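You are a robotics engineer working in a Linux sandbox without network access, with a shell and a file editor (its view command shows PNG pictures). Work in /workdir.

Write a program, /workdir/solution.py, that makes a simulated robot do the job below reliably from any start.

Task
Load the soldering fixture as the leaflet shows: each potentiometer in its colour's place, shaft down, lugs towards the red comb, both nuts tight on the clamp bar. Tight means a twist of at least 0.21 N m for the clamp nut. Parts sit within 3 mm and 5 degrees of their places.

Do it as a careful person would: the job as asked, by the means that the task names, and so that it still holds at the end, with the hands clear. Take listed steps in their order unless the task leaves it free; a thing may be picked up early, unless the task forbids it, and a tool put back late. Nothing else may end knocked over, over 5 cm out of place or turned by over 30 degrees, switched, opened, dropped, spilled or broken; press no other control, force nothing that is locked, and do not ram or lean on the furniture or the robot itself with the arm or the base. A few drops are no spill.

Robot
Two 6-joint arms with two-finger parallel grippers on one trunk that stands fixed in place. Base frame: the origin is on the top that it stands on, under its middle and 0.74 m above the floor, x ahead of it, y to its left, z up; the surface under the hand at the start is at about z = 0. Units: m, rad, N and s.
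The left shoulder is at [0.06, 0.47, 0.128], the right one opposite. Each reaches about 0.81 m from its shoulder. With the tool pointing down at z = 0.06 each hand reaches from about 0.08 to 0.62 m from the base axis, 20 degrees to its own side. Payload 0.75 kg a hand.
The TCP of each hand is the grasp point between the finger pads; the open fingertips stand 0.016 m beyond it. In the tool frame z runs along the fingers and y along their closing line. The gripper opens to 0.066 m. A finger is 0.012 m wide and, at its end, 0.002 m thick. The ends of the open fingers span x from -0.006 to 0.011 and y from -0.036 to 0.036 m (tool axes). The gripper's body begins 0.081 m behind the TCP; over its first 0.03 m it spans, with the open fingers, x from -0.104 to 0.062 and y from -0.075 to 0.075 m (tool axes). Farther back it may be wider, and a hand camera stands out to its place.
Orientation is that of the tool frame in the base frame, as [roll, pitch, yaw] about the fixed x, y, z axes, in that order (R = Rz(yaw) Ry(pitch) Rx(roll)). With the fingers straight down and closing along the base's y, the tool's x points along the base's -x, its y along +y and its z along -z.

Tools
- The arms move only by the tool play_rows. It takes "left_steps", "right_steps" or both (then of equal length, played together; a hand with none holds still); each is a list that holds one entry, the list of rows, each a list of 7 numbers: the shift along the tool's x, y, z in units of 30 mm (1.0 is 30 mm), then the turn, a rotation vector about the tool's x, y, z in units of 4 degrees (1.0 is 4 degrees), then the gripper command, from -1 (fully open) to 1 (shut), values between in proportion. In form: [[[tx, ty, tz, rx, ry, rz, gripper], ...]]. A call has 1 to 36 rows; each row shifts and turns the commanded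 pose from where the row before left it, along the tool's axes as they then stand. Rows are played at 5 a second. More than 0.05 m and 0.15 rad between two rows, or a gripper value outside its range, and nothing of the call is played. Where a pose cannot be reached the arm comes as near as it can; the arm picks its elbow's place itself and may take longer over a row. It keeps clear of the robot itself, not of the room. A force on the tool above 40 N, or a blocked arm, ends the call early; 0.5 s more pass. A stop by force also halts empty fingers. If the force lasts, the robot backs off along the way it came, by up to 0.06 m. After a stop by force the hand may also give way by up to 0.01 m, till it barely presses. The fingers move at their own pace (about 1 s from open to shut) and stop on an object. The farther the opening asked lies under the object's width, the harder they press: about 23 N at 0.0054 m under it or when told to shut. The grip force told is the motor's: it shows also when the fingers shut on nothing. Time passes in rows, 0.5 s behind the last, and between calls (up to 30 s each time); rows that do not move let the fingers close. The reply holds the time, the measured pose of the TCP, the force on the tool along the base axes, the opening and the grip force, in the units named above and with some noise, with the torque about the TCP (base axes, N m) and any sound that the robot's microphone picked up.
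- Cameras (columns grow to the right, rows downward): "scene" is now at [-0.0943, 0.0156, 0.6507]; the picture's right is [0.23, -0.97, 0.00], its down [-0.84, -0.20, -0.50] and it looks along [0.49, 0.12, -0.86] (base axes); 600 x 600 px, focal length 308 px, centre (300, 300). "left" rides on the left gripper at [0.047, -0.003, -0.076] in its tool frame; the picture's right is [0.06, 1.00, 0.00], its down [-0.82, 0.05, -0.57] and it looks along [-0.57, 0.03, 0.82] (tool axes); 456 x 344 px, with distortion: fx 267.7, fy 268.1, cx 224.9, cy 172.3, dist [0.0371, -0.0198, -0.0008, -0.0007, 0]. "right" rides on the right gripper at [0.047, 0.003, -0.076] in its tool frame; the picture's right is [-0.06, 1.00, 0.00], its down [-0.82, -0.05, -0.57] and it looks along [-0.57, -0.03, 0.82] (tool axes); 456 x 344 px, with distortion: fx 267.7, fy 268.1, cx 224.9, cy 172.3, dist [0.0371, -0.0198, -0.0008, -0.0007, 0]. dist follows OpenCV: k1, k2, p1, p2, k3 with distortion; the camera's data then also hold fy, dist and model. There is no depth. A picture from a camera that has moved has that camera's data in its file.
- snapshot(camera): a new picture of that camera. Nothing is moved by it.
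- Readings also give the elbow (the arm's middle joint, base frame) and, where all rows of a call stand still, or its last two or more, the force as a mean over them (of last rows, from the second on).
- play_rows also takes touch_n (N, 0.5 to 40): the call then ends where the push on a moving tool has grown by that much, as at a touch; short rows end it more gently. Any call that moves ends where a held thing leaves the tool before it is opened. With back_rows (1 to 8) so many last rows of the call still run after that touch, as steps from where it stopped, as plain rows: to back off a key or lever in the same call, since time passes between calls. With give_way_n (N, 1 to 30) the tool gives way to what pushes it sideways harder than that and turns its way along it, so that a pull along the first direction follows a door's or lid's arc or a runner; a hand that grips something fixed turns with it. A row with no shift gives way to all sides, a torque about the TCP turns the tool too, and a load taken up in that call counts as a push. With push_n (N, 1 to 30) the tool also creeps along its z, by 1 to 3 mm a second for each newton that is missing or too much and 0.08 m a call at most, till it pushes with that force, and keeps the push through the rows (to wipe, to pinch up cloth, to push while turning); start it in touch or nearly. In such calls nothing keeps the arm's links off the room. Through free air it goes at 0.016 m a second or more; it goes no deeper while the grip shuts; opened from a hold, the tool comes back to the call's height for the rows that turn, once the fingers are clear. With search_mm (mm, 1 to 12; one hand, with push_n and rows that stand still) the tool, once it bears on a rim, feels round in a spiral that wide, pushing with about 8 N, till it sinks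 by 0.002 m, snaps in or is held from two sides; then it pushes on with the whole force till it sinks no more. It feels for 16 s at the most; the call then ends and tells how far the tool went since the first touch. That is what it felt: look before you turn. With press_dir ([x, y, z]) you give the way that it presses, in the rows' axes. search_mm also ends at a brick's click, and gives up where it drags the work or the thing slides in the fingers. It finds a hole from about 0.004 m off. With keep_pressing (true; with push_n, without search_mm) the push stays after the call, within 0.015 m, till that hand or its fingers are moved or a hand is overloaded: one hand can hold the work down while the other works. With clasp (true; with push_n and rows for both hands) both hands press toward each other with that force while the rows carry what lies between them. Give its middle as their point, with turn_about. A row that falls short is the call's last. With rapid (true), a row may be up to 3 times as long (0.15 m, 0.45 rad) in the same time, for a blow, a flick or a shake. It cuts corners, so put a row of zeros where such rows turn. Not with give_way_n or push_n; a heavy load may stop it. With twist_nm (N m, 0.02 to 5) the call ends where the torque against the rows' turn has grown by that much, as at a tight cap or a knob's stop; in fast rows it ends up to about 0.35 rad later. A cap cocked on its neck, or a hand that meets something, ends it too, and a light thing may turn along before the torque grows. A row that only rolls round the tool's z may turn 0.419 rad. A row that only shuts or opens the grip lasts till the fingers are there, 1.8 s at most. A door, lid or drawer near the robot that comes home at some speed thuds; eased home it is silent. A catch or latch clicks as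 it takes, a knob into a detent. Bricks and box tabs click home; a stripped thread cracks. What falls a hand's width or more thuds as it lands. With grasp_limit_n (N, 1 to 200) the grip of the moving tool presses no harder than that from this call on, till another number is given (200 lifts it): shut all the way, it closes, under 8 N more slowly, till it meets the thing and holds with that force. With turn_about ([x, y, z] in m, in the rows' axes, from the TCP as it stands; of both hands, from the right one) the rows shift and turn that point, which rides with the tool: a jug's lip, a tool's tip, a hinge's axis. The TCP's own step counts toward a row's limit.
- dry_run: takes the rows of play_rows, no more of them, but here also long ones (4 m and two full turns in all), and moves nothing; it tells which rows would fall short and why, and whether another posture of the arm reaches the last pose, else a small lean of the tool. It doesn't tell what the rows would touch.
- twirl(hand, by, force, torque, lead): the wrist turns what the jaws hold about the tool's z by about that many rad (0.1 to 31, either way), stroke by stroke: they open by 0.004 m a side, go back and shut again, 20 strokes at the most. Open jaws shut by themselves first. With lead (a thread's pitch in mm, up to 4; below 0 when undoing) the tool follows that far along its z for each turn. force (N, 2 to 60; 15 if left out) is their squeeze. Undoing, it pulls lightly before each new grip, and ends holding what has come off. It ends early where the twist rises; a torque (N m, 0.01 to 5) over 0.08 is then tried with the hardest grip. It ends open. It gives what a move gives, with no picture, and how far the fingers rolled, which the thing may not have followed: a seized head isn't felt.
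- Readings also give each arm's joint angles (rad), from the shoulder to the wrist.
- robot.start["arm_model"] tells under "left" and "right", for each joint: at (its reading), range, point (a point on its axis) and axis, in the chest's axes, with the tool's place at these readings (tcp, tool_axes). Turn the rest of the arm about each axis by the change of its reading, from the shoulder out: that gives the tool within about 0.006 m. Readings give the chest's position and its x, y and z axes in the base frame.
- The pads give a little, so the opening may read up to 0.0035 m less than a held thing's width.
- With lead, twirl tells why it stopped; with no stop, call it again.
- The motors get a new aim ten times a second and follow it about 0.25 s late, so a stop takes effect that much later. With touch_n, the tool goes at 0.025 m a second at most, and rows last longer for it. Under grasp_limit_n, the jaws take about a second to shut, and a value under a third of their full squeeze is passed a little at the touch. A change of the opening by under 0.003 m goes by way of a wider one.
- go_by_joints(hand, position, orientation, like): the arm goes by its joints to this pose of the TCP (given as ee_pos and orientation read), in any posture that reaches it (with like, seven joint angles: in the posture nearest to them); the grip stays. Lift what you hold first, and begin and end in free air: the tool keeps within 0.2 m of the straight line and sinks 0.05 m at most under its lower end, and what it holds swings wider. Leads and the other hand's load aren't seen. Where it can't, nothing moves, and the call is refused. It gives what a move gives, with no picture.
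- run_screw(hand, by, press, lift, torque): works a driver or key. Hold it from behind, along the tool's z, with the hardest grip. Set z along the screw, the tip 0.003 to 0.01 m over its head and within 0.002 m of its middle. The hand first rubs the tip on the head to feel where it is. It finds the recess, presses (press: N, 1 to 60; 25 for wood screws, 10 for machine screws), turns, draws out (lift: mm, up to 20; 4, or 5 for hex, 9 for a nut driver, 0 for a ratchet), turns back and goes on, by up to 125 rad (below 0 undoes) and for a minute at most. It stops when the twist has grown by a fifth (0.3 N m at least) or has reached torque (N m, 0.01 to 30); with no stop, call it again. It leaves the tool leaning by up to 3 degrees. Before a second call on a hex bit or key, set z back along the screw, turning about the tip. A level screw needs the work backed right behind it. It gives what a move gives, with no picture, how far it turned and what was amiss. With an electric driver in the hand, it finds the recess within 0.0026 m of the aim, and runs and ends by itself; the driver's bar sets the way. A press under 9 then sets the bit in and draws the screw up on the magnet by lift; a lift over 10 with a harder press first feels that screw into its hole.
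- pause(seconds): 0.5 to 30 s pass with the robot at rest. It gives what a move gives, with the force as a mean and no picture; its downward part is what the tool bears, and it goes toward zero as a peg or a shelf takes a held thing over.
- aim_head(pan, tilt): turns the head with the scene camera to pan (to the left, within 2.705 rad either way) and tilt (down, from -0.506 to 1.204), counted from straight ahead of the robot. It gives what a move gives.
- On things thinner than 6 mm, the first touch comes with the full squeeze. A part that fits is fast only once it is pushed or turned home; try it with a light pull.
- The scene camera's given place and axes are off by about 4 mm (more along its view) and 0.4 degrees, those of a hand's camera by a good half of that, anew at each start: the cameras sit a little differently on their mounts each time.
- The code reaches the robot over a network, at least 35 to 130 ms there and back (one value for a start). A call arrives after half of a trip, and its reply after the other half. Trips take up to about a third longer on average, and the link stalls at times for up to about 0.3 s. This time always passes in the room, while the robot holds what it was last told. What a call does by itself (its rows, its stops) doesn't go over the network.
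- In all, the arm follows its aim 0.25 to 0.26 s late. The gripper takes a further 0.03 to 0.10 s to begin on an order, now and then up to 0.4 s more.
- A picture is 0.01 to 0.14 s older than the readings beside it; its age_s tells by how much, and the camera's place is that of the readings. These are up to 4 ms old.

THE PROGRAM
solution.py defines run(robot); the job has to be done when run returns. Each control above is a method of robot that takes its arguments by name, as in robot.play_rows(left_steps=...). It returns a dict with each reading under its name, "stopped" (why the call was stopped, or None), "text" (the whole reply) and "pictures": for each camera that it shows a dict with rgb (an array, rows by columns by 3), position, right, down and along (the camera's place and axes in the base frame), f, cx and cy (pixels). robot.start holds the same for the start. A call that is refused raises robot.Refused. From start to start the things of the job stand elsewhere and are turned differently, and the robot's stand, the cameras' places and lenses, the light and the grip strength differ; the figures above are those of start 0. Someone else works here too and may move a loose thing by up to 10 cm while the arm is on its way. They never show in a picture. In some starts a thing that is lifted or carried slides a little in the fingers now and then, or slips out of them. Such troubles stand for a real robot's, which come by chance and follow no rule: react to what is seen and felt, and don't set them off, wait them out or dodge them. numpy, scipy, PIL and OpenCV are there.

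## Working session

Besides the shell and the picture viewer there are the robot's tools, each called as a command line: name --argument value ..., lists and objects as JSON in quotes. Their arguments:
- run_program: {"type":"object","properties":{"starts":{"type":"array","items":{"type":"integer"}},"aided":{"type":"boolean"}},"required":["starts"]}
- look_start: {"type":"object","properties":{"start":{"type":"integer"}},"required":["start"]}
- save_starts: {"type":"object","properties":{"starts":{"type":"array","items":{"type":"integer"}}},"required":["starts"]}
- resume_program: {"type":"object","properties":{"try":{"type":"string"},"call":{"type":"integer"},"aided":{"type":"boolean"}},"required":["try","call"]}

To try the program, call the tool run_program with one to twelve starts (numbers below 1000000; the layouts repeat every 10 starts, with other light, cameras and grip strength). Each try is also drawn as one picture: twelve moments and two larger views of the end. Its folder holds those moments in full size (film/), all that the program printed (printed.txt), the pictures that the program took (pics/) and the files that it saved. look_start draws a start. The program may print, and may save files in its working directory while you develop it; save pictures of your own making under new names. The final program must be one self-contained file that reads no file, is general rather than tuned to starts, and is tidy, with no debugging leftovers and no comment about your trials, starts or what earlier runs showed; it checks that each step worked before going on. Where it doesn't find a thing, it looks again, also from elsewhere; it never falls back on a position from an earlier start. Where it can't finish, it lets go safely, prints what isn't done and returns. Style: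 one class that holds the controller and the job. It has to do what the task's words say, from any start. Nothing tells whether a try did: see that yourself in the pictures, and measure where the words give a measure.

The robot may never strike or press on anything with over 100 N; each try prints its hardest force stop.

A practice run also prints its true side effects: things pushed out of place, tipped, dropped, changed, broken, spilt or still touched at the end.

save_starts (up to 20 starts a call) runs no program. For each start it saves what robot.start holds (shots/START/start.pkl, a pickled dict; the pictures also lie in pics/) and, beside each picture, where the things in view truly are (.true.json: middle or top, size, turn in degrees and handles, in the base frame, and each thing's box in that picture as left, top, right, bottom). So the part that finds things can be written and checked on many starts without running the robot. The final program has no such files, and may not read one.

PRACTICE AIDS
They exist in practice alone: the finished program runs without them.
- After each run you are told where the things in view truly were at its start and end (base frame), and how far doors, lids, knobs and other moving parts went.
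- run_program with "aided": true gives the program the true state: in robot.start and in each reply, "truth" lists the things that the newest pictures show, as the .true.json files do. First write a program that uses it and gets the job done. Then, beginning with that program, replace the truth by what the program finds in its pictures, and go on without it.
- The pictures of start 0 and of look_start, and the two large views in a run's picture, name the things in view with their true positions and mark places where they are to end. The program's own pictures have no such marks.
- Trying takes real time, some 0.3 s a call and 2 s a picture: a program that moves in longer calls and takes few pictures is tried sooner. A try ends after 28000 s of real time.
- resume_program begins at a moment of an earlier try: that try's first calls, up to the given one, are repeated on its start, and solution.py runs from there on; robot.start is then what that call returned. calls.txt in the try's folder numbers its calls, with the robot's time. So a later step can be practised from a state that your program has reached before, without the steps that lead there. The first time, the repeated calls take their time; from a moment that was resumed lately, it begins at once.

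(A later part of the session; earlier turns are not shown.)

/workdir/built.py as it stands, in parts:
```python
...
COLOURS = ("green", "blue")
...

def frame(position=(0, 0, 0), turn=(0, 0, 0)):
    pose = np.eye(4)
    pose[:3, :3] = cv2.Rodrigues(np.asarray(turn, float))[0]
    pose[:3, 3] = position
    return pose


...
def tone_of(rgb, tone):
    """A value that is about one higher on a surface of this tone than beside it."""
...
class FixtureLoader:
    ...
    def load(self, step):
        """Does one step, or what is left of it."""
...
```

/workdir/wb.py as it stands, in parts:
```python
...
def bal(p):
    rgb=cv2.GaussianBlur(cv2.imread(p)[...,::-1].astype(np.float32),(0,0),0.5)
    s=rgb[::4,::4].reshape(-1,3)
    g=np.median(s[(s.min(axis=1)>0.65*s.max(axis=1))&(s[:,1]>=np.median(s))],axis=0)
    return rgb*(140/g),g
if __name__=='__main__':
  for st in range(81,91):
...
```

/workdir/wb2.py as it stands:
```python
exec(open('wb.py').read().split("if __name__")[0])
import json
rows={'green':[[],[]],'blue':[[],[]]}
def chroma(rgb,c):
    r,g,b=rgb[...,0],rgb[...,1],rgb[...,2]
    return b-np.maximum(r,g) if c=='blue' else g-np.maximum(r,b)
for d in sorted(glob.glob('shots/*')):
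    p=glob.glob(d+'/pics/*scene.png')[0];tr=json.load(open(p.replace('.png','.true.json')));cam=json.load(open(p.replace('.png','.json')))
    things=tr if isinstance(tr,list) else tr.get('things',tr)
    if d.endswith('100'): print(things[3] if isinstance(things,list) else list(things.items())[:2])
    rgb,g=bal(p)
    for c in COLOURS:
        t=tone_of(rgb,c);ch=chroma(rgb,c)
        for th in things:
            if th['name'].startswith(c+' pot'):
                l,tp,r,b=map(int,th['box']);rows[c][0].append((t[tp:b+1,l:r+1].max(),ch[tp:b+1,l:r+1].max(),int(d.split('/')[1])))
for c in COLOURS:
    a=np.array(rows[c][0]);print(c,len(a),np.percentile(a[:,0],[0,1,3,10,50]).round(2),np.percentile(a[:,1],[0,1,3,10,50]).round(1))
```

```bash
cd /workdir; sed -i "s/if th\['name'\].startswith(c+' pot'):/if th['name'].startswith(c+' pot') and 'box' in th:/" wb2.py; python wb2.py; sed -n 1,200p dev.py | cut -c1-200 | head -120
```

```text
{'name': 'green potentiometer', 'centre': [0.141, 0.342, 0.016], 'size': [0.016, 0.028, 0.032], 'yaw': 21.0, 'tilt': 0, 'foot_top_z': [0.0, 0.032], 'box': [196, 282, 208, 290]}
green 278 [0.47 0.49 0.54 0.61 0.82] [11.3 17.5 19.7 21.2 26. ]
blue 275 [0.39 0.52 0.55 0.61 0.76] [25.6 28.9 31.7 34.2 39.9]

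# ---------------------------------------------------------------- development only
import pickle, time, os, traceback, functools
np.set_printoptions(precision=2, suppress=True, linewidth=200)
class Recorder:
    def __init__(self, robot, start=None, calls=0):
        self._r = robot; self.log = []; self.start = start or robot.start; self.Refused = robot.Refused; self.calls = calls; self.t = 0; self.last = robot.start; self.slip = None
    def __getattr__(self, name):
        f = getattr(self._r, name)
        def call(**k):
            self.calls += 1; hit = False
            if name == 'play_rows' and self.slip and self.slip[0] + '_steps' in k:
                hand, when, width = self.slip; rows = [list(x) for x in k[hand + '_steps'][0]]; i = max(int((when - self.t) / 0.2), 0)
                if i < len(rows) and rows[i][6] > 0.99:
                    rows = (rows + [[0] * 6 + [1]] * 8)[:i + 7][-36:] if i + 7 <= 36 else rows[:29] + [[0] * 6 + [1]] * 7; i = len(rows) - 7
                    for x in rows[i:i + 3]: x[6] = 1 - 2 * (width + 0.0015) / 0.066
                    for x in rows[i + 4:]: x[:6] = [0] * 6
                    k = {hand + '_steps': [rows]}; hit = True; self.slip = None
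            try: r = f(**k)
            except self.Refused as e:
                self.log.append((name, k, {'refused': str(e)})); print('REFUSED', name, e); raise
            if hit: r = dict(r, stopped='FAULT: the held thing left the tool'); print('FAULT at', r[hand + '_ee_pos'], r[hand + '_opening'])
            self.t = r.get('t', self.t)
            if 't' in r: self.last = r
            if r.get('stopped') or name == 'twirl' or 'sound' in r.get('text', '') or 'heard' in r.get('text', ''):
                print('   !!', name, [l for l in r['text'].splitlines() if not l.startswith(('left_', 'right_', 'chest', 'head', 'left joints', 'right joints'))])
            self.log.append((name, k, r)); return r
        return call
    def save(self):
        pickle.dump((self.start, self.log), open('log.pkl', 'wb'))
def overlay(L, view, sc=2):
    im = cv2.resize((255*(view.rgb.clip(0,255)/255)**0.7).astype(np.uint8)[...,::-1], None, fx=sc, fy=sc, interpolation=cv2.INTER_CUBIC)
    for e in L.edges:
        if e.view is view:
            for i, p in enumerate(e.pixel):
                ok = e.trust[i] > 0.2 and abs(e.miss[i]) < e.rough[i]
                cv2.circle(im, tuple(np.int32(((p+.5)*sc-.5)*16).tolist()), 12, (0,255,0) if ok else (0,0,255), -1, cv2.LINE_AA, 4)
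    return im
def mm(T): 
    t = twist_of(T); return ' '.join(f'{v:.2f}' for v in np.r_[t[:3]*1e3, t[3:]/DEG])
class Dev(FixtureLoader):
    fits = 0
    def say(self, *a): print(f'[{self.robot.calls} {self.robot.t:.0f}s]', *a, flush=True)
    def outlines(self, views, names):
        self.edges = super().outlines(views, names); return self.edges
    def view(self, camera):
        v = super().view(camera); v.call = self.robot.calls; return v
    def fit(self, views, names, *s):
        before = {h: self.tool(h) for h in SIDE}; loc = {n: self.local_pose(n) for n in names if self.things[n].hand}
        m = super().fit(views, names, *s); self.fits += 1
        cams = [v.camera for v in views]
        self.say('  fit', self.fits, cams, {k: round(float(x), 2) for k, x in m.items()},
                 *[f'd{h[0]} {mm(inverse(before[h]) @ self.tool(h))}' for h in SIDE if h in cams],
                 *[f'| in hand {mm(inverse(p) @ self.local_pose(n))}' for n, p in loc.items() if 'finger' not in n])
        for v in views: cv2.imwrite(f'f{self.fits:03d}_{v.camera}.jpg', overlay(self, v), [cv2.IMWRITE_JPEG_QUALITY, 88])
        return m
    def glide(self, hand, path, touching=False):
        super().glide(hand, path, touching)
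        self.say('  glide', hand[0], len(path), 'touch' if touching else '', 'dq', (self.arms[hand].q - path[-1])*1e3, 'miss mm', ((self.tool(hand) - self.tool(hand, path[-1]))[:3, 3])*1e3, 'F', self.
    def settle(self, hand, key, goal, tolerance):
        r = super().settle(hand, key, goal, tolerance); self.say(' settled', mm(inverse(goal) @ self.tool(hand) @ key)); return r
    def line(self, hand, pose, pace=0.012, touching=False):
        super().line(hand, pose, pace, touching); n = self.load_of(hand)
        if touching and n: self.say(' touched', n, mm(inverse(pose @ self.local_pose(n)) @ self.pose(n)), 'z', round(self.pose(n)[2, 3]*1e3, 1), 'push', self.arms[hand].push)
    def release(self, name, pose):
        self.say('release', name, mm(inverse(pose) @ self.pose(name))); super().release(name, pose)
    def grip(self, hand, opening):
        super().grip(hand, opening); self.say('  grip', hand, opening, self.arms[hand].opening, self.robot.last[hand + '_grip_force'])
    def plan(self, name, step, skip=()):
        t = time.time(); m = super().plan(name, step, skip)
        if m is None or skip: self.say('plan', name, skip, bool(m), round(time.time() - t, 1)); return m
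        self.to_seat = m.seat is not None
        self.say('plan', name, mm(self.pose(name)), m.hand, 'grasp', mm(m.grasp.pose), 'seat' if m.seat is not None else 'spot ' + mm(m.spot) if m.spot is not None else f'DRAG {m.way}' if m.way is not
    def meeting(self, name):
        t = time.time(); p, k = super().meeting(name); self.say('MEETING', mm(p), 'grasp', mm(grasps(name)[k].pose), round(time.time() - t, 1)); return p, k
    def identify_bar(self, views, name):
        r = super().identify_bar(views, name); self.say('identify', name, r, 'q', self.quarter(name), apply(self.pose(name), (0, 0, HEIGHT[name] * MM / 2)) * 1e3, Rotation.from_matrix(self.pose(name)[
    def best_pattern(self, view, kind, height, skip):
        s, p = super().best_pattern(view, kind, height, skip); self.say('  pattern', view.camera, kind, round(s, 2), mm(p)); return s, p
    def route(self, hand, goal, margin, scatter):
        t = time.time(); r = super().route(hand, goal, margin, scatter)
        self.say('  route', hand, margin, r and len(r), self.tool(hand, goal)[:3, 3]*1e3, goal, round(time.time() - t, 1)); return r
    faults = None
    def clasp(self, hand, name, grasp):
        super().clasp(hand, name, grasp); kind = self.things[name].kind
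        if self.faults and self.faults.get(kind) and getattr(self, 'to_seat', 0) and self.tool(hand)[2, 3] < 0.06:
            self.robot.slip = (hand, self.robot.t + self.faults[kind].pop(0), self.arms[hand].opening + 0.0008)
    def went_in(self, name, entry, cameras):
        self.robot.slip = None; return super().went_in(name, entry, cameras)
    def checkpoint(self, tag):
        d = {k: v for k, v in self.__dict__.items() if k not in ('robot', 'shapes', 'surface', 'edges')}
        pickle.dump((self.robot.start, self.robot.calls, d), open(f'cp_{self.robot.calls}.pkl', 'wb')); self.say('CHECKPOINT', tag, self.robot.calls)
    def advance(self):
        self.checkpoint('advance %d' % sum(s.done for s in self.todo)); self.robot.save(); super().advance()
    def recover(self):
        self.checkpoint('recover'); self.robot.save(); super().recover()
    def find_fixture(self):
        if 'plate' not in self.things: super().find_fixture()
    def blocker(self, name, step):
        r = super().blocker(name, step); self.say('BLOCKER', name, r); return r
    def catch_thread(self):
        r = super().catch_thread(); self.say('CATCH', r); return r
    def feel_stroke(self):
        n = len(self.robot.log); r = super().feel_stroke()
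        self.say('STROKE', r, ' '.join('%.2f/%.1f' % (x['left_wrist_torque'][2], x['left_opening']*1e3) for _, _, x in self.robot.log[n:])); return r
    def sits(self, name, step, seat):
        r = super().sits(name, step, seat); self.say('SITS', name, r, mm(inverse(self.pose(step.base) @ seat) @ self.pose(name))); return r
    def survey(self):
        super().survey(); self.say('SURVEY', {n: (self.pose(n)[:3, 3]*1e3).round().tolist() for n, t in self.things.items() if not t.seated})
    def identify_pot(self, views, name):
        r = super().identify_pot(views, name); self.say('identify', name, r, mm(self.pose(name))); return r
    def identify_nut(self, views, name):
        r = super().identify_nut(views, name); self.say('identify', name, r, self.middle(name)*1e3, 'axis', self.pose(name)[:3, 2], getattr(self, 'options', '')); return r
def revive(robot, path):
    start, calls, d = pickle.load(open(path, 'rb')); R = Recorder(robot, start, calls); L = Dev(R); L.__dict__.update(d); return L
def run(robot):
    import sys, contextlib
    with open('out.txt', 'w') as f, contextlib.redirect_stdout(f):
        L = revive(robot, RESUME(robot) if callable(RESUME) else RESUME) if RESUME else Dev(Recorder(robot))
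        try: experiment(L)
```

```bash
cd /workdir; cat > wb3.py <<'E'
exec(open('wb.py').read().split("if __name__")[0])
import json,sys
def chroma(rgb,c):
    r,g,b=rgb[...,0],rgb[...,1],rgb[...,2]
    return b-np.maximum(r,g) if c=='blue' else g-np.maximum(r,b)
out=[]
for d in sorted(glob.glob('runs/052_start*')+glob.glob('runs/051_start*')):
  for cam in ('scene','left'):
    ps=sorted(glob.glob(d+f'/pics/*{cam}.png'));ps=ps[::max(len(ps)//(8 if cam=='scene' else 25),1)]
    for p in ps:
        j=json.load(open(p.replace('.png','.json')));rgb,g=bal(p)
        R=np.array([j['right'],j['down'],j['along']]).T;o=np.array(j['position'])
        for c in COLOURS:
            t=tone_of(rgb,c);ch=chroma(rgb,c)
            m=cv2.morphologyEx(np.uint8(t>0.26),cv2.MORPH_CLOSE,np.ones((2,2)));n,lab,st,ce=cv2.connectedComponentsWithStats(m)
            for k in range(1,n):
                if st[k,4]<5: continue
                ray=R@np.array([(ce[k,0]-j['cx'])/j['f'],(ce[k,1]-j['cy'])/j['f'],1]);s=(0.02-o[2])/ray[2];P=o+s*ray
                size=st[k,4]/(0.016*j['f']/s)**2
                if s>0 and 0.25<size<4.5 and 0<P[0]<0.56 and -0.28<P[1]<0.6 and (cam=='scene' or s<0.45):
                    sel=lab==k
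                    if t[sel].max()>0.38: out.append((cam,c,t[sel].max(),ch[sel].max(),p,ce[k],0.016*j['f']/s))
import pickle;pickle.dump(out,open('wb3.pkl','wb'))
for cam in ('scene','left'):
  for c in COLOURS:
    a=np.array([o[3] for o in out if o[0]==cam and o[1]==c]);print(cam,c,np.histogram(a,[-50,0,3,6,9,12,15,18,21,25,30,200])[0])
tiles=[]
for cam in ('scene','left'):
  for c in COLOURS:
    os_=sorted([o for o in out if o[0]==cam and o[1]==c and o[3]<22],key=lambda o:o[3]);os_=[os_[i] for i in np.linspace(0,len(os_)-1,32).astype(int)]
    for o in os_:
        rgb,_=bal(o[4]);w=int(o[6]*3);im=cv2.resize(cv2.getRectSubPix(np.uint8((rgb*1.3).clip(0,255))[...,::-1].copy(),(w,w),tuple(o[5])),(80,80));cv2.putText(im,'%.0f %.2f'%(o[3],o[2]),(1,10),0,0.36,(0,255,255),1);tiles.append(im)
cv2.imwrite('tmp.jpg',np.vstack([np.hstack(tiles[i:i+16]) for i in range(0,len(tiles),16)]))
E
time python wb3.py
```

```text
scene green [  0   0   8  19  22  45  52  83 208 227  45]
scene blue [ 44   1  26  29   3   5  25  25  37  32 543]
left green [  0   0   0   0   0   1   2   1  12  52 580]
left blue [  9   0   0   0   0   1   0   0   1   0 551]
real	0m17.003s
user	0m15.609s
sys	0m1.040s
```

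View /workdir/tmp.jpg

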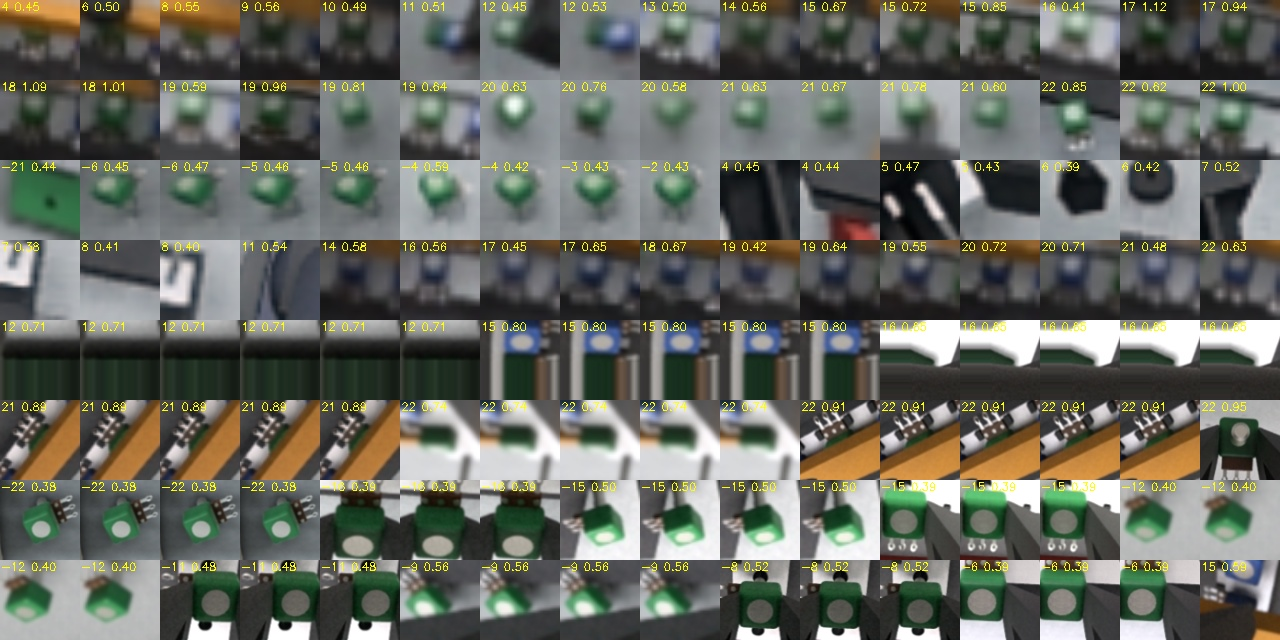

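```bash
cd /workdir; python - <<'E'
import re
L=[l.split() for l in open('runs/052_start83/calls.txt')]
print([ (l[0],l[1]) for l in L if l[3]=='pause'])
import os
f=sorted((x for x in os.listdir('runs/052_start83/pics') if x.endswith('scene.png')),key=lambda s:int(s.split('_')[0]))
print(' '.join(x[:-10] for x in f))
import json
print(json.load(open('runs/052_start83/pics/'+f[30].replace('png','json'))))
E
```

```text
[('185', '350.7'), ('205', '397.1'), ('387', '784.5'), ('458', '928.9'), ('492', '1006.0'), ('524', '1070.5'), ('535', '1095.1'), ('543', '1115.8'), ('559', '1176.8'), ('625', '1305.2'), ('635', '1340.0'), ('717', '1511.8'), ('721', '1530.3'), ('727', '1548.6'), ('803', '1698.1'), ('807', '1717.1'), ('816', '1738.8')]
000 006 061 072 084 097 101 110 121 129 139 152 156 162 218 240 444 519 553 576 585 593 610 679 688 772 774 790 859 861 883 963 971 980 989 993 1003
{'position': [-0.0964, 0.0105, 0.6477], 'right': [0.1645, -0.9864, 0.0], 'down': [-0.8743, -0.1458, -0.4629], 'along': [0.4566, 0.0761, -0.8864], 'f': 268.0, 'cx': 300.0, 'cy': 300.0, 'age_s': 0.026}
```

View /workdir/runs/052_start83/film.png

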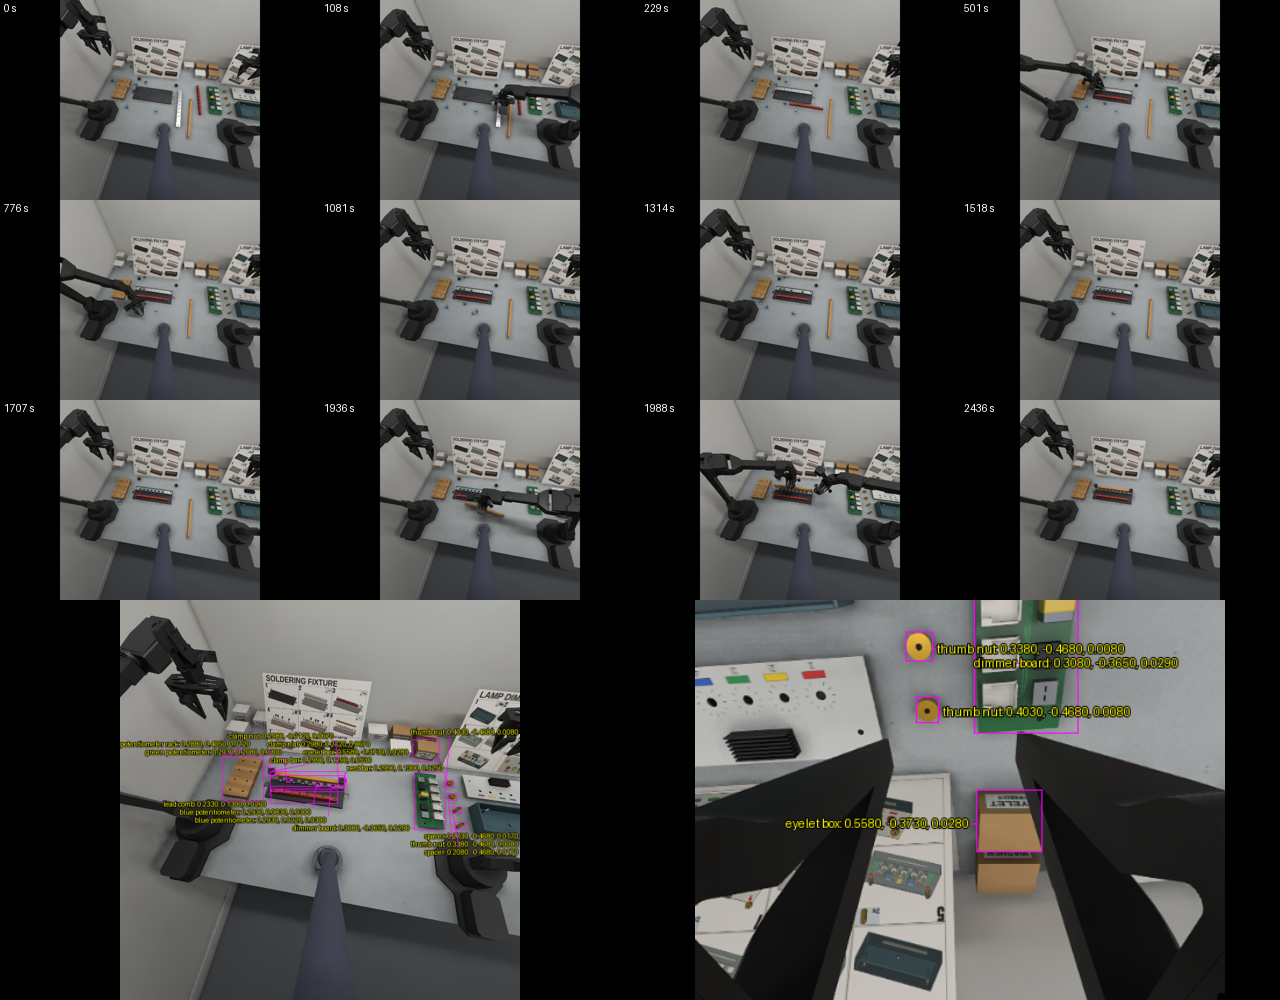

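```bash
cd /workdir; cat > pt.py <<'E'
import sys,cv2,glob,numpy as np
# pt.py cols run idx ... ; scene pictures are cropped
cols=int(sys.argv[1]);run=sys.argv[2].replace('_','_start');ims=[]
for a in sys.argv[3:]:
  for p in sorted(glob.glob(f'runs/{run}/pics/{int(a):03d}_*.png'))[:1]:
    im=cv2.imread(p)
    if 'scene' in p: im=im[215:365,130:330]
    im=cv2.resize((255*(im/255)**0.75).astype(np.uint8),(400,300),interpolation=cv2.INTER_CUBIC);cv2.putText(im,a,(5,15),0,0.5,(0,255,255),1);ims.append(im)
while len(ims)%cols: ims.append(ims[0]*0)
cv2.imwrite('tmp.jpg',np.vstack([np.hstack(ims[i:i+cols]) for i in range(0,len(ims),cols)]))
E
python pt.py 4 052_83 162 218 240 444 519 553 576 585 610 679 688 772 790 859 883 963; python - <<'E'
import os
f=sorted((x for x in os.listdir('/workdir/runs/052_start83/pics') if x.endswith('left.png')),key=lambda s:int(s.split('_')[0]))
print(' '.join(x[:-9] for x in f if 190<int(x.split('_')[0])<965))
E
```

```text
195 198 200 204 221 223 227 234 243 245 249 259 267 269 272 282 284 295 298 300 324 326 344 346 350 358 365 367 371 380 387 390 394 403 411 413 417 429 447 449 452 459 462 471 481 484 486 491 502 522 524 528 537 556 558 561 579 581 587 589 595 597 599 601 603 605 613 622 629 631 634 645 647 657 660 662 665 682 684 690 692 695 706 714 716 719 727 729 738 741 743 746 755 757 768 793 803 810 812 815 821 828 830 834 841 843 850 853 855 886 888 891 900 907 909 912 920 930 932 935 942 944 951 954 956 958
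```

View /workdir/tmp.jpg

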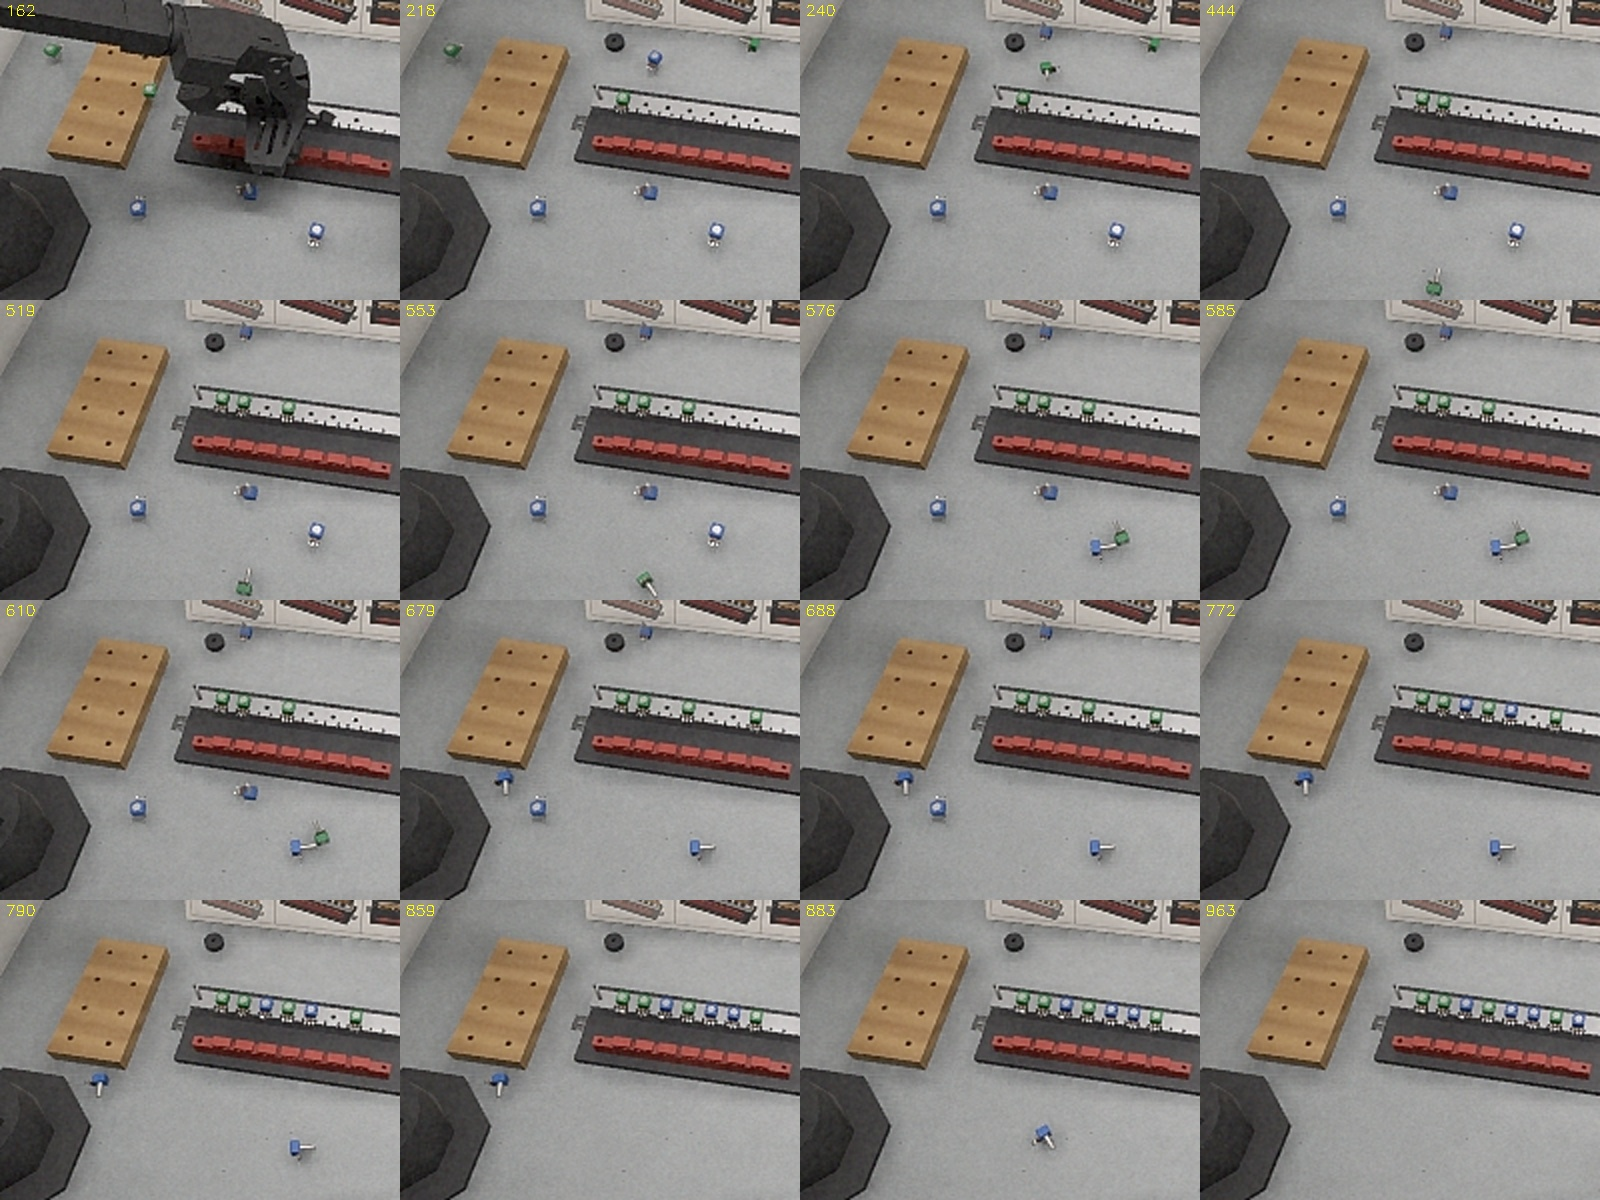

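```bash
cd /workdir; python pt.py 4 052_83 221 223 227 234 413 417 429 447 486 491 502 522 524 528 537 561
```

```text
(no output)
```

View /workdir/tmp.jpg

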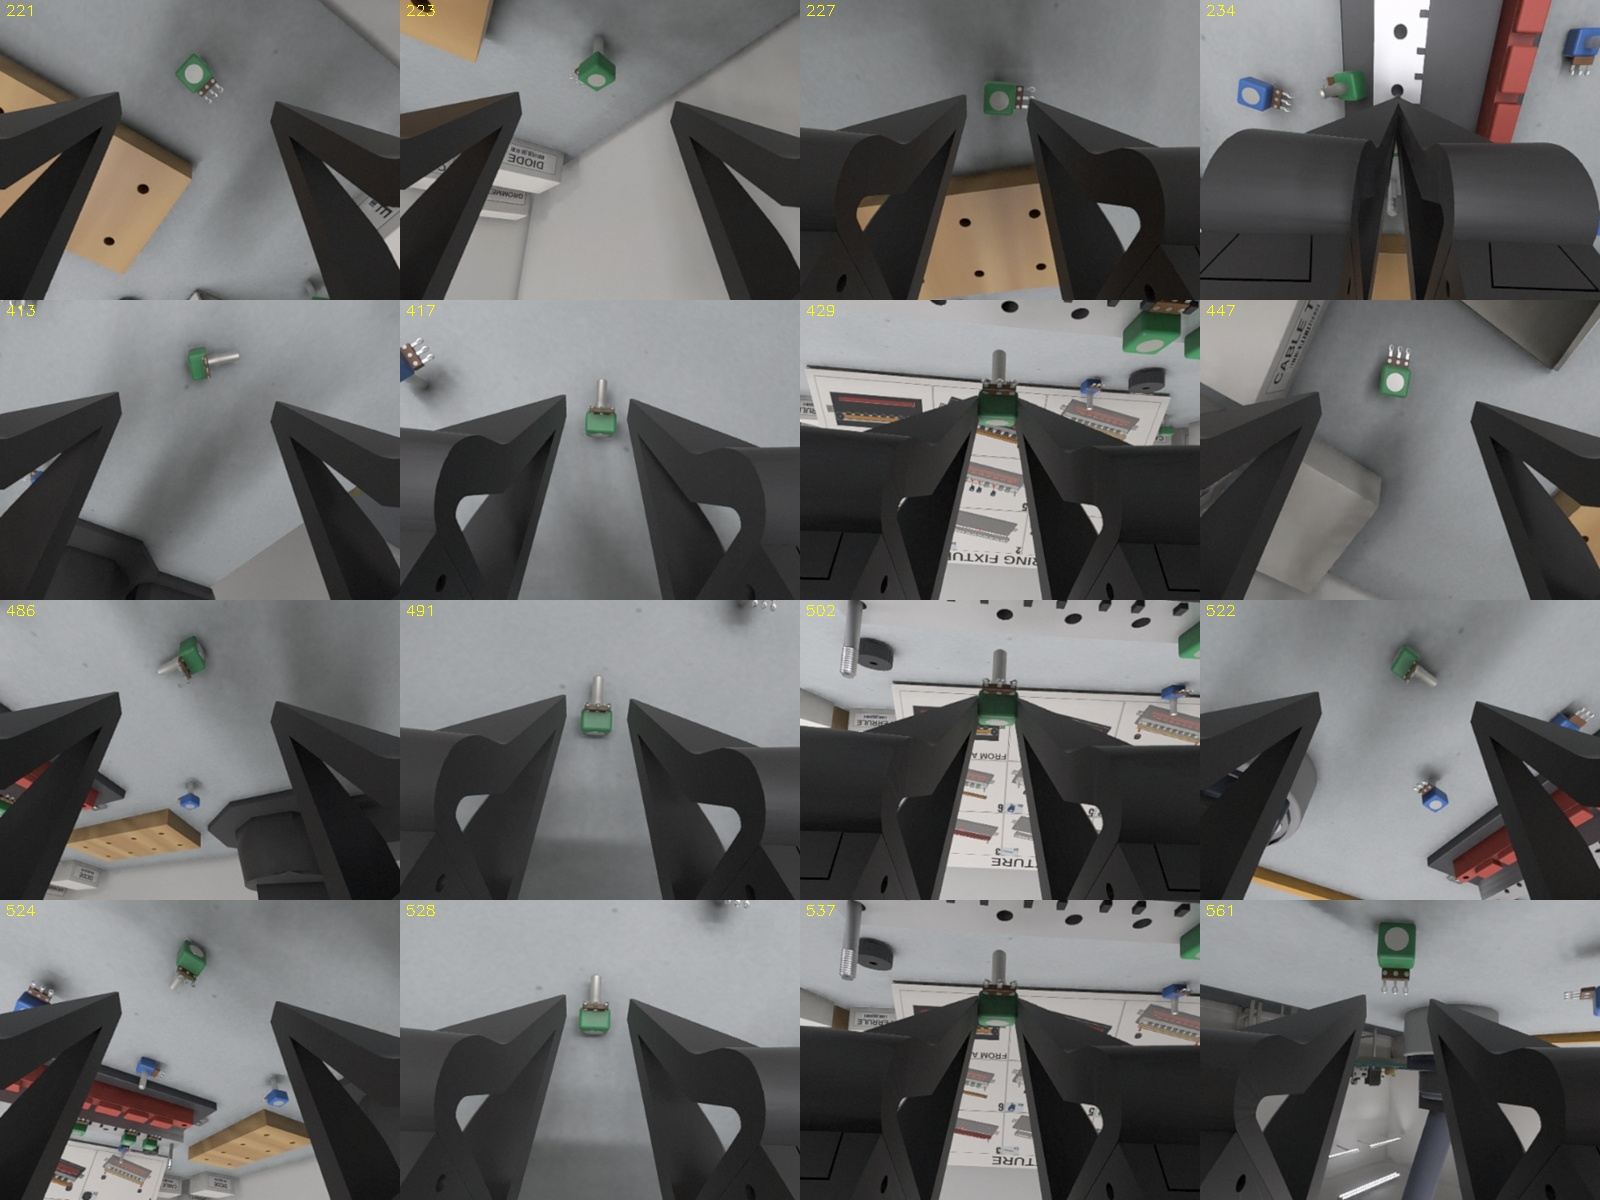

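save_starts --starts '[83]'

```text
shots/83: start.pkl, pics/000_scene.true.json, pics/000_right.true.json, pics/000_left.true.json
```

```bash
cd /workdir; sed -n 252,474p src/20_class.py; grep -n "def grasps" -A42 src/10_shapes.py
```

```text
        return eye[:3, 3] + rays * ((height - eye[2, 3]) / np.minimum(rays[:, 2:], -1e-3))

    def free_pixels(self, view, margin=3):
        """The part of a picture that the camera's own fingers leave free."""
        free = np.ones(view.rgb.shape[:2], np.uint8)
        if view.camera in SIDE:
            to_camera = inverse(self.mount(view.camera))
            for s in (-1, 1):
                corners = np.array([(16.5, 20, -28), (8, 0, 16), (-2.8, 0, 16), (-15, 2, -40)]) * MM
                corners[:, 1] = s * (corners[:, 1] + self.arms[view.camera].opening / 2)
                outer, near, far, inner = self.pixels(view, apply(to_camera, corners))
                knuckle = near + (outer - near) * 46 / max(outer[1] - near[1], 1)
                outline = [near, far, far + 4 * (inner - far), (228 + s * 500, 700), knuckle + (s * 500, -15), knuckle]
                cv2.fillPoly(free, [np.int32(outline)], 0)
        return cv2.erode(free, np.ones((2 * margin + 1,) * 2, np.uint8), borderValue=0)

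    def arm_bodies(self, hand, q=None, opening=None):
        """(pose, bulk) of an arm's upper arm, forearm and gripper."""
        q = self.arms[hand].q if q is None else q
        _, shoulder, elbow, *_ = self.footing(hand) @ self.links(hand, q + self.value(hand)[:6])
        opening = self.arms[hand].opening if opening is None else opening
        return [(shoulder, self.UPPER_ARM_BULK), (elbow, self.FOREARM_BULK),
                (self.tool(hand, q), gripper_bulk(round(opening / MM)))]

    def bodies(self, skip):
        """(pose, bulk) of all that is known but the arms and things named in `skip`."""
        vague = set(self.unexamined()) - set(BARS)
        found = [(self.pose(name), self.VAGUE_BULK if name in vague else self.shapes[thing.kind])
                 for name, thing in self.things.items() if name not in skip]
        found += [(np.eye(4), self.TRUNK_BULK)] + [(self.footing(side) @ shift(*arm.shoulder[:2]), self.BASE_BULK)
                                                   for side, arm in self.arms.items()]
        return found + [body for hand in SIDE if hand not in skip for body in self.arm_bodies(hand)]

    def hidden(self, origin, points, skip):
        """Which of these points in the room lie behind a known thing or an arm."""
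        covered = np.zeros(len(points), bool)
        for pose, body in self.bodies(skip):
            to_local = inverse(pose)
            boxes = body.boxes + np.array([[0.6], [-0.6]]) * MM
            covered |= crossings(apply(to_local, origin), apply(to_local, points), boxes).min(axis=1) < 0.999
        return covered

    def uncovered(self, view, skip=()):
        """The pixels that no arm or known thing covers, but for those in `skip`."""
        free, to_camera = self.free_pixels(view), inverse(self.eye(view))
        for pose, body in self.bodies([view.camera, *skip]):
            for corners in body.boxes:
                points = apply(to_camera @ pose, box(*corners.T))
                if points[:, 2].min() < 0.01 < points[:, 2].max():
                    points = apply(to_camera @ pose, bulk([corners / MM], 15).cloud)
                if len(points := points[points[:, 2] > 0.01]):
                    cv2.fillConvexPoly(free, cv2.convexHull(np.int32(self.pixels(view, points).round())), 0)
        return free

    # ------------------------------------------------------------------ matching outlines

    def outline(self, view, name):
        """The visible outline of a thing: pixels, outward normals and how the unknowns move them."""
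        thing = self.things[name]
        model, eye = self.shapes[thing.kind], self.eye(view)
        relative = inverse(eye) @ self.pose(name)
        origin = inverse(relative)[:3, 3]
        if name == "nest" and ((quarter := quarter_of(unit(origin * (0, 1, 1)) + self.pose(name)[2, :3])) or not thing.examined):
            model = self.shapes["nest", quarter]
        sight = model.at - origin
        index = np.flatnonzero(np.sum(sight * model.face_a, 1) * np.sum(sight * model.face_b, 1) < 0)
        points = apply(relative, model.at[index])
        pixel = self.pixels(view, points)
        along = self.pixels(view, apply(relative, model.at[index] + model.along[index])) - pixel
        outward = unit(np.cross(sight[index], model.along[index]))
        outward *= np.sign(np.sum(outward * (model.face_a + model.face_b)[index], 1))[:, None]
        outward *= np.linalg.norm(sight[index], axis=1)[:, None] / view.focal[0]
        beside = model.at[index] + 1.5 * outward
        free = self.free_pixels(view) if not thing.kind.startswith("finger") else np.pad(
            np.ones(np.subtract(view.rgb.shape[:2], 8)), 4)
        column, row = np.clip(pixel.round(), 0, np.subtract(free.shape[::-1], 1)).astype(int).T
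        keep = (points[:, 2] > 0.02) & (free[row, column] > 0) & (model.rank[index] < np.linalg.norm(along, axis=1) / 2)
        behind = crossings(origin, model.at[index] + 0.4 * outward, model.boxes + np.array([[0.05], [-0.05]]) * MM)
        behind[model.owner[index, None] == np.arange(len(model.boxes))] = np.inf
        keep &= behind.min(axis=1) > np.where(model.owner[index] < 0, max(0.98, 1 - 0.008 / np.linalg.norm(origin)), 2)
        if thing.kind in COLOURS:
            keep &= (model.owner[index] >= 0) | (unit(sight[index])[:, 2] < -0.45)
        keep[keep] = ~self.hidden(eye[:3, 3], apply(self.pose(name), beside[keep]), [view.camera, name, *self.unexamined()])
        index, points, pixel = index[keep], points[keep], pixel[keep]
        normal = unit(along[keep][:, ::-1] * (1, -1))
        normal *= np.sign(np.sum(normal * (self.pixels(view, apply(relative, beside[keep])) - pixel), 1))[:, None]
        pull = np.column_stack([normal, -np.sum(normal * points[:, :2], 1) / points[:, 2]]) * view.focal[0] / points[:, 2:]
        return SimpleNamespace(name=name, view=view, pixel=pixel, normal=normal, tone=model.tone[index],
                               crosswise=np.abs(unit(model.along[index])[:, 0]) < 0.5,
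                               rough=np.hypot(1, KNURL * (thing.kind == "nut") * view.focal[0] / points[:, 2]),
                               rows=np.hstack([pull, np.cross(points, pull)]),
                               twists=adjoint(inverse(eye)) @ (self.thing_twists(name) - self.eye_twists(view)))

    def scan(self, edge, reach):
        """Reads the picture across each outline point: offsets, how well a sharp edge fits there, and its steepness."""
        offsets = np.arange(-reach - 5, reach + 5.1, 0.5)
        grid = edge.pixel[:, None] + offsets[:, None] * edge.normal[:, None]
        sideways = 0.7 * edge.normal[:, None, ::-1] * (1, -1)
        rgb = sum(cv2.remap(edge.view.rgb, np.float32(grid + k * sideways), None, cv2.INTER_LINEAR,
                            borderMode=cv2.BORDER_REPLICATE) for k in (-1, 0, 1)) / 3
        light = (rgb / 140) ** GAMMA
        fits = np.zeros((len(grid), len(offsets) - 18))
        for tone in set(edge.tone):
            level = tone_of(rgb[edge.tone == tone], tone)
            step, slope = level[:, 6:-12] - level[:, 12:-6], level[:, :-18] - level[:, 18:]
            if tone == "shiny":
                step, slope = np.where(step < 0, -0.8, 1) * [step, slope]
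            fits[edge.tone == tone] = step - np.maximum(slope - step, 0) * 0.6
        if not self.things[edge.name].kind.startswith("finger"):
            fits *= cv2.remap(self.free_pixels(edge.view, 2), np.float32(grid[:, 9:-9]), None, cv2.INTER_NEAREST)
        return offsets[9:-9], fits, np.linalg.norm(light[:, 10:-8] - light[:, 8:-10], axis=2)

    def find_edges(self, edge, limit):
        """Sets each outline point's distance to the edge that it most likely is, and the trust in that."""
        spread = np.sqrt(np.sum(edge.rows @ (edge.twists @ self.covariance @ edge.twists.T) * edge.rows, 1))
        spread = np.maximum(np.minimum(spread, limit), edge.rough)
        offsets, fits, steep = self.scan(edge, int(2.5 * spread.max() + 1))
        peak = np.zeros(steep.shape, bool)
        peak[:, 1:-1] = (steep[:, 1:-1] >= steep[:, :-2]) & (steep[:, 1:-1] > steep[:, 2:])
        fits = cv2.dilate(fits, np.ones((1, 5)))
        score = peak * np.clip(fits, 0, 0.8) * np.exp(-0.25 * (offsets / spread[:, None]) ** 2)
        rows, best = np.arange(len(score)), np.clip(score.argmax(axis=1), 1, len(offsets) - 2)
        before, at, after = (steep[rows, best + k] for k in (-1, 0, 1))
        edge.gap = offsets[best] + 0.25 * np.clip((before - after) / np.minimum(before - 2 * at + after, -1e-6), -1, 1)
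        edge.trust = peak[rows, best] * np.clip(fits[rows, best] * 4 - 0.6, 0, 1)
        edge.spread = spread

    def search(self, edges):
        """Moves the state to the best of many draws from its uncertainty, for outlines that may be far off."""
        values, vectors = np.linalg.eigh(self.covariance)
        root = vectors * np.sqrt(np.maximum(values, 0))
        moves = [edge.rows @ edge.twists @ root for edge in edges]
        _, sizes, basis = np.linalg.svd(np.vstack(moves), full_matrices=False)
        basis = basis[sizes > 0.7 * np.sqrt(sum(map(len, moves)))]
        if not len(basis):
            return
        moves = [move @ basis.T for move in moves]
        scans = [self.scan(edge, int(min(3.5 * np.linalg.norm(move, axis=1).max() + 3, 70))) for edge, move in zip(edges, moves)]
        draws, width = self.random.normal(size=(1500, len(basis))) * 1.2, 1.0
        for _ in range(7):
            score = -0.004 * np.sum(draws ** 2, axis=1)
            for move, (offsets, fits, _) in zip(moves, scans):
                blur = max(0.6 * width * np.sqrt(np.mean(np.sum(move ** 2, 1))), 1)
                thin = slice(None, None, len(move) // 120 + 1)
                field = cv2.GaussianBlur(np.clip(fits[thin], 0, 0.7), (int(3 * blur) * 2 + 1, 1), blur) * max(blur / 3, 1)
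                place = np.clip((draws @ move[thin].T - offsets[0]) * 2, 0, len(offsets) - 1).round().astype(int)
                score += field[np.arange(len(field)), place].mean(axis=1) * len(move) / sum(map(len, moves))
            best = draws[np.argsort(-score)[:30]]
            width *= 0.55
            draws = np.vstack([best, np.repeat(best, 25, axis=0) + self.random.normal(size=(750, len(basis))) * width * 0.6])
        self.state = self.state + root @ (best[0] @ basis)

    def outlines(self, views, names):
        found = [self.outline(view, name) for view in views for name in names if self.in_sight(view, name)]
        return [edge for edge in found if len(edge.pixel) >= 10]

    def in_sight(self, view, name):
        if view.camera == "scene" and self.things[name].kind in COLOURS:
            return False
        points = apply(inverse(self.eye(view)) @ self.pose(name), self.shapes[self.things[name].kind].at[::7])
        pixels = self.pixels(view, points[points[:, 2] > 0.02])
        return np.any(np.all((pixels > 0) & (pixels < view.rgb.shape[1::-1]), axis=1))

    def refine(self, views, names, prior):
        """One robust Kalman update from the outlines; returns the new covariance and each thing's matching share."""
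        spread = self.covariance
        edges, posterior = [], spread
        for limit in (4, 3, 1.5, 1):
            edges = self.outlines(views, names)
            for edge in edges:
                self.find_edges(edge, limit)
            origin = self.state.copy()
            for cut in (2.5, 1.6, 1.0, 1.0):
                information, pull = np.zeros_like(spread), np.zeros(len(prior))
                for edge in edges:
                    edge.miss = edge.gap - edge.rows @ (edge.twists @ (self.state - origin))
                    weight = edge.trust * np.clip(1 - (edge.miss / (cut * (edge.spread + 0.3))) ** 2, 0, 1) ** 2
                    weight /= edge.view.noise ** 2 * (1 + len(weight) / 80)
                    bias = np.column_stack([edge.normal, np.ones(len(weight))]) * edge.view.bias
                    weighted = edge.rows.T * weight
                    weighted -= weighted @ bias @ np.linalg.solve(np.eye(3) + bias.T * weight @ bias, bias.T * weight)
                    information += edge.twists.T @ (weighted @ edge.rows) @ edge.twists
                    pull += edge.twists.T @ (weighted @ (edge.gap + edge.rows @ (edge.twists @ (origin - prior))))
                posterior = np.linalg.solve(np.eye(len(prior)) + spread @ information, spread)
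                self.state = prior + posterior @ pull
        return (posterior + posterior.T) / 2, {name: self.share([edge for edge in edges if edge.name == name])
                                               for name in dict.fromkeys(edge.name for edge in edges)}

    def share(self, edges):
        """The share of one thing's outline that matches; a bar's long edges do not make up for its ends."""
        hits = np.concatenate([(edge.trust > 0.2) & (np.abs(edge.miss) < edge.rough) for edge in edges])
        ends = hits[np.concatenate([edge.crosswise for edge in edges])]
        return min(hits.mean(), ends.mean() + 0.25 if self.things[edges[0].name].kind in BARS and len(ends) > 12 else 1)

    def fit(self, views, names, *searches):
        """Refines the state from these pictures, after a wide search for each group of things in `searches`.

        Returns the matching share of each thing in sight. Things that match badly leave the state as it is.
        """
        prior = self.state.copy()
        for group in searches:
            if edges := self.outlines(views, group):
                self.search(edges)
        covariance, match = self.refine(views, names, prior)
        good = [name for name in match if match[name] >= self.MATCH]
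        if not good:
            self.state, covariance = prior, self.covariance
        elif len(good) < len(match):
            covariance, again = self.refine(views, good, prior)
            match.update(again)
        self.covariance = covariance
        return match

    def fit_fingers(self, view):
        """Finds how the hand's camera sits, from the open fingers."""
        names = [f"finger{s}" for s in (-1, 1)]
        for name, s in zip(names, (-1, 1)):
            self.put(name, name, shift(y=s * self.arms[view.camera].opening / 2), [0.1, 0.1, 0.1, 0.2, 0.2, 0.2], view.camera)
        match = self.fit([view], names, names)
        for name in names:
            self.forget(name)
        return min(match.values(), default=0)

136:def grasps(kind):
137-    """The ways to lift a part."""
138-    if kind in BARS:
139-        return [grasp for grasp in bar_grasps(kind, (0, -15.5, 15.5)) if grasp.pinch[0, 2] * grasp.pinch[0, 3] < 1e-6]
140-    if kind == "nut":
141-        found = [grasp_at(tool_down((0, 0, 12 * MM), heading * DEG, lean * DEG), 9, WIDTH[kind] * MM, 0, middle=0)
142-                 for heading, lean in product(range(0, 360, 30), LEANS)]
143-        for heading, lean, side in product(range(0, 360, 90), (*range(35, 56, 5), 90, *range(125, 146, 5)), ENDS):
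144-            pinch = tool_down((0, 0, (9.5 if lean < 120 else 6) * MM), heading * DEG, side * lean * DEG)
145-            found.append(grasp_at(pinch, 13.5, WIDTH[kind] * MM, 4, True))
146-        return found
147-    ways, found = [*product(range(0, 360, 90), (*range(-170, 190, 10), -45, 45)), *product(range(45, 360, 90), LEANS)], []
148-    for (heading, lean), (height, depth, cost) in product(ways, [(27.5, 11.5, 0), (28, 14, 1), (24, 14, 1.2)]):
149-        over_lugs, cornerwise = heading % 180 != 90, heading % 90 > 0
150-        pinch = tool_down((0, 0, (height + 2.5 * over_lugs * np.sin(lean * DEG) ** 2) * MM), heading * DEG, lean * DEG)
151-        grasp = grasp_at(pinch, depth, WIDTH[kind] * MM, cost + 0.7 * over_lugs + 4 * cornerwise, cornerwise)
152-        if not over_lugs or apply(grasp.pose, box((-2.8, 8), (0, 0), (-20, 16)) * MM)[:, 2].min() >= 22.5 * MM:
153-            found.append(grasp)
154-    return found
155-
156-
157-def pot_rests():
158-    """The turns in which a potentiometer stays on a level surface; in the last it barely does."""
159-    return [spin(y=s * np.pi / 2) for s in ENDS] + [spin(x=tilt * DEG) for tilt in (0, 50, -90, 180, 130)]
160-
161-
162-def pot_surface():
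163-    """Points on a potentiometer with their normals, areas and looks: body, disc, lug board, shaft or lug."""
164-    grid = np.arange(-7, 8, 2)
165-    patches = []
166-    for s, a, b in product(ENDS, grid, grid):
167-        patches.append(((a, b, 26 + 6 * s), (0, 0, s), 4, 0 if np.hypot(a, b) > 4 + s else 2 - s))
168-        if abs(b) < 6:
169-            patches += [((8 * s, a, 26 + b), (s, 0, 0), 4, 0), ((a, 8 * s, 26 + b), (0, s, 0), 4, 0)]
170-    for s, x, y in product(ENDS, (-5, -2.5, 0, 2.5, 5), (-9.1, -10.7, -12.5, -14.5, -16.3, -19.5)):
171-        on_board = y > -13 and (x % 5 or y != -10.7)
172-        if on_board or x % 5 == 0:
173-            patches.append(((x, y, 20.7 + 0.7 * s), (0, 0, s), 5, 2 if on_board else 4))
174-    patches += [((x, -13, 20.7), (0, -1, 0), 7, 2) for x in (-5, -2.5, 0, 2.5, 5)]
175-    for angle, z in product(np.arange(8) * np.pi / 4, range(1, SHAFT, 2)):
176-        patches.append(((3 * np.cos(angle), 3 * np.sin(angle), z), (np.cos(angle), np.sin(angle), 0), 4.7, 3))
177-    points, normals, areas, looks = map(np.array, zip(*patches))
178-    return SimpleNamespace(points=points * MM - BODY, normals=normals, areas=areas * MM ** 2, looks=looks)
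```

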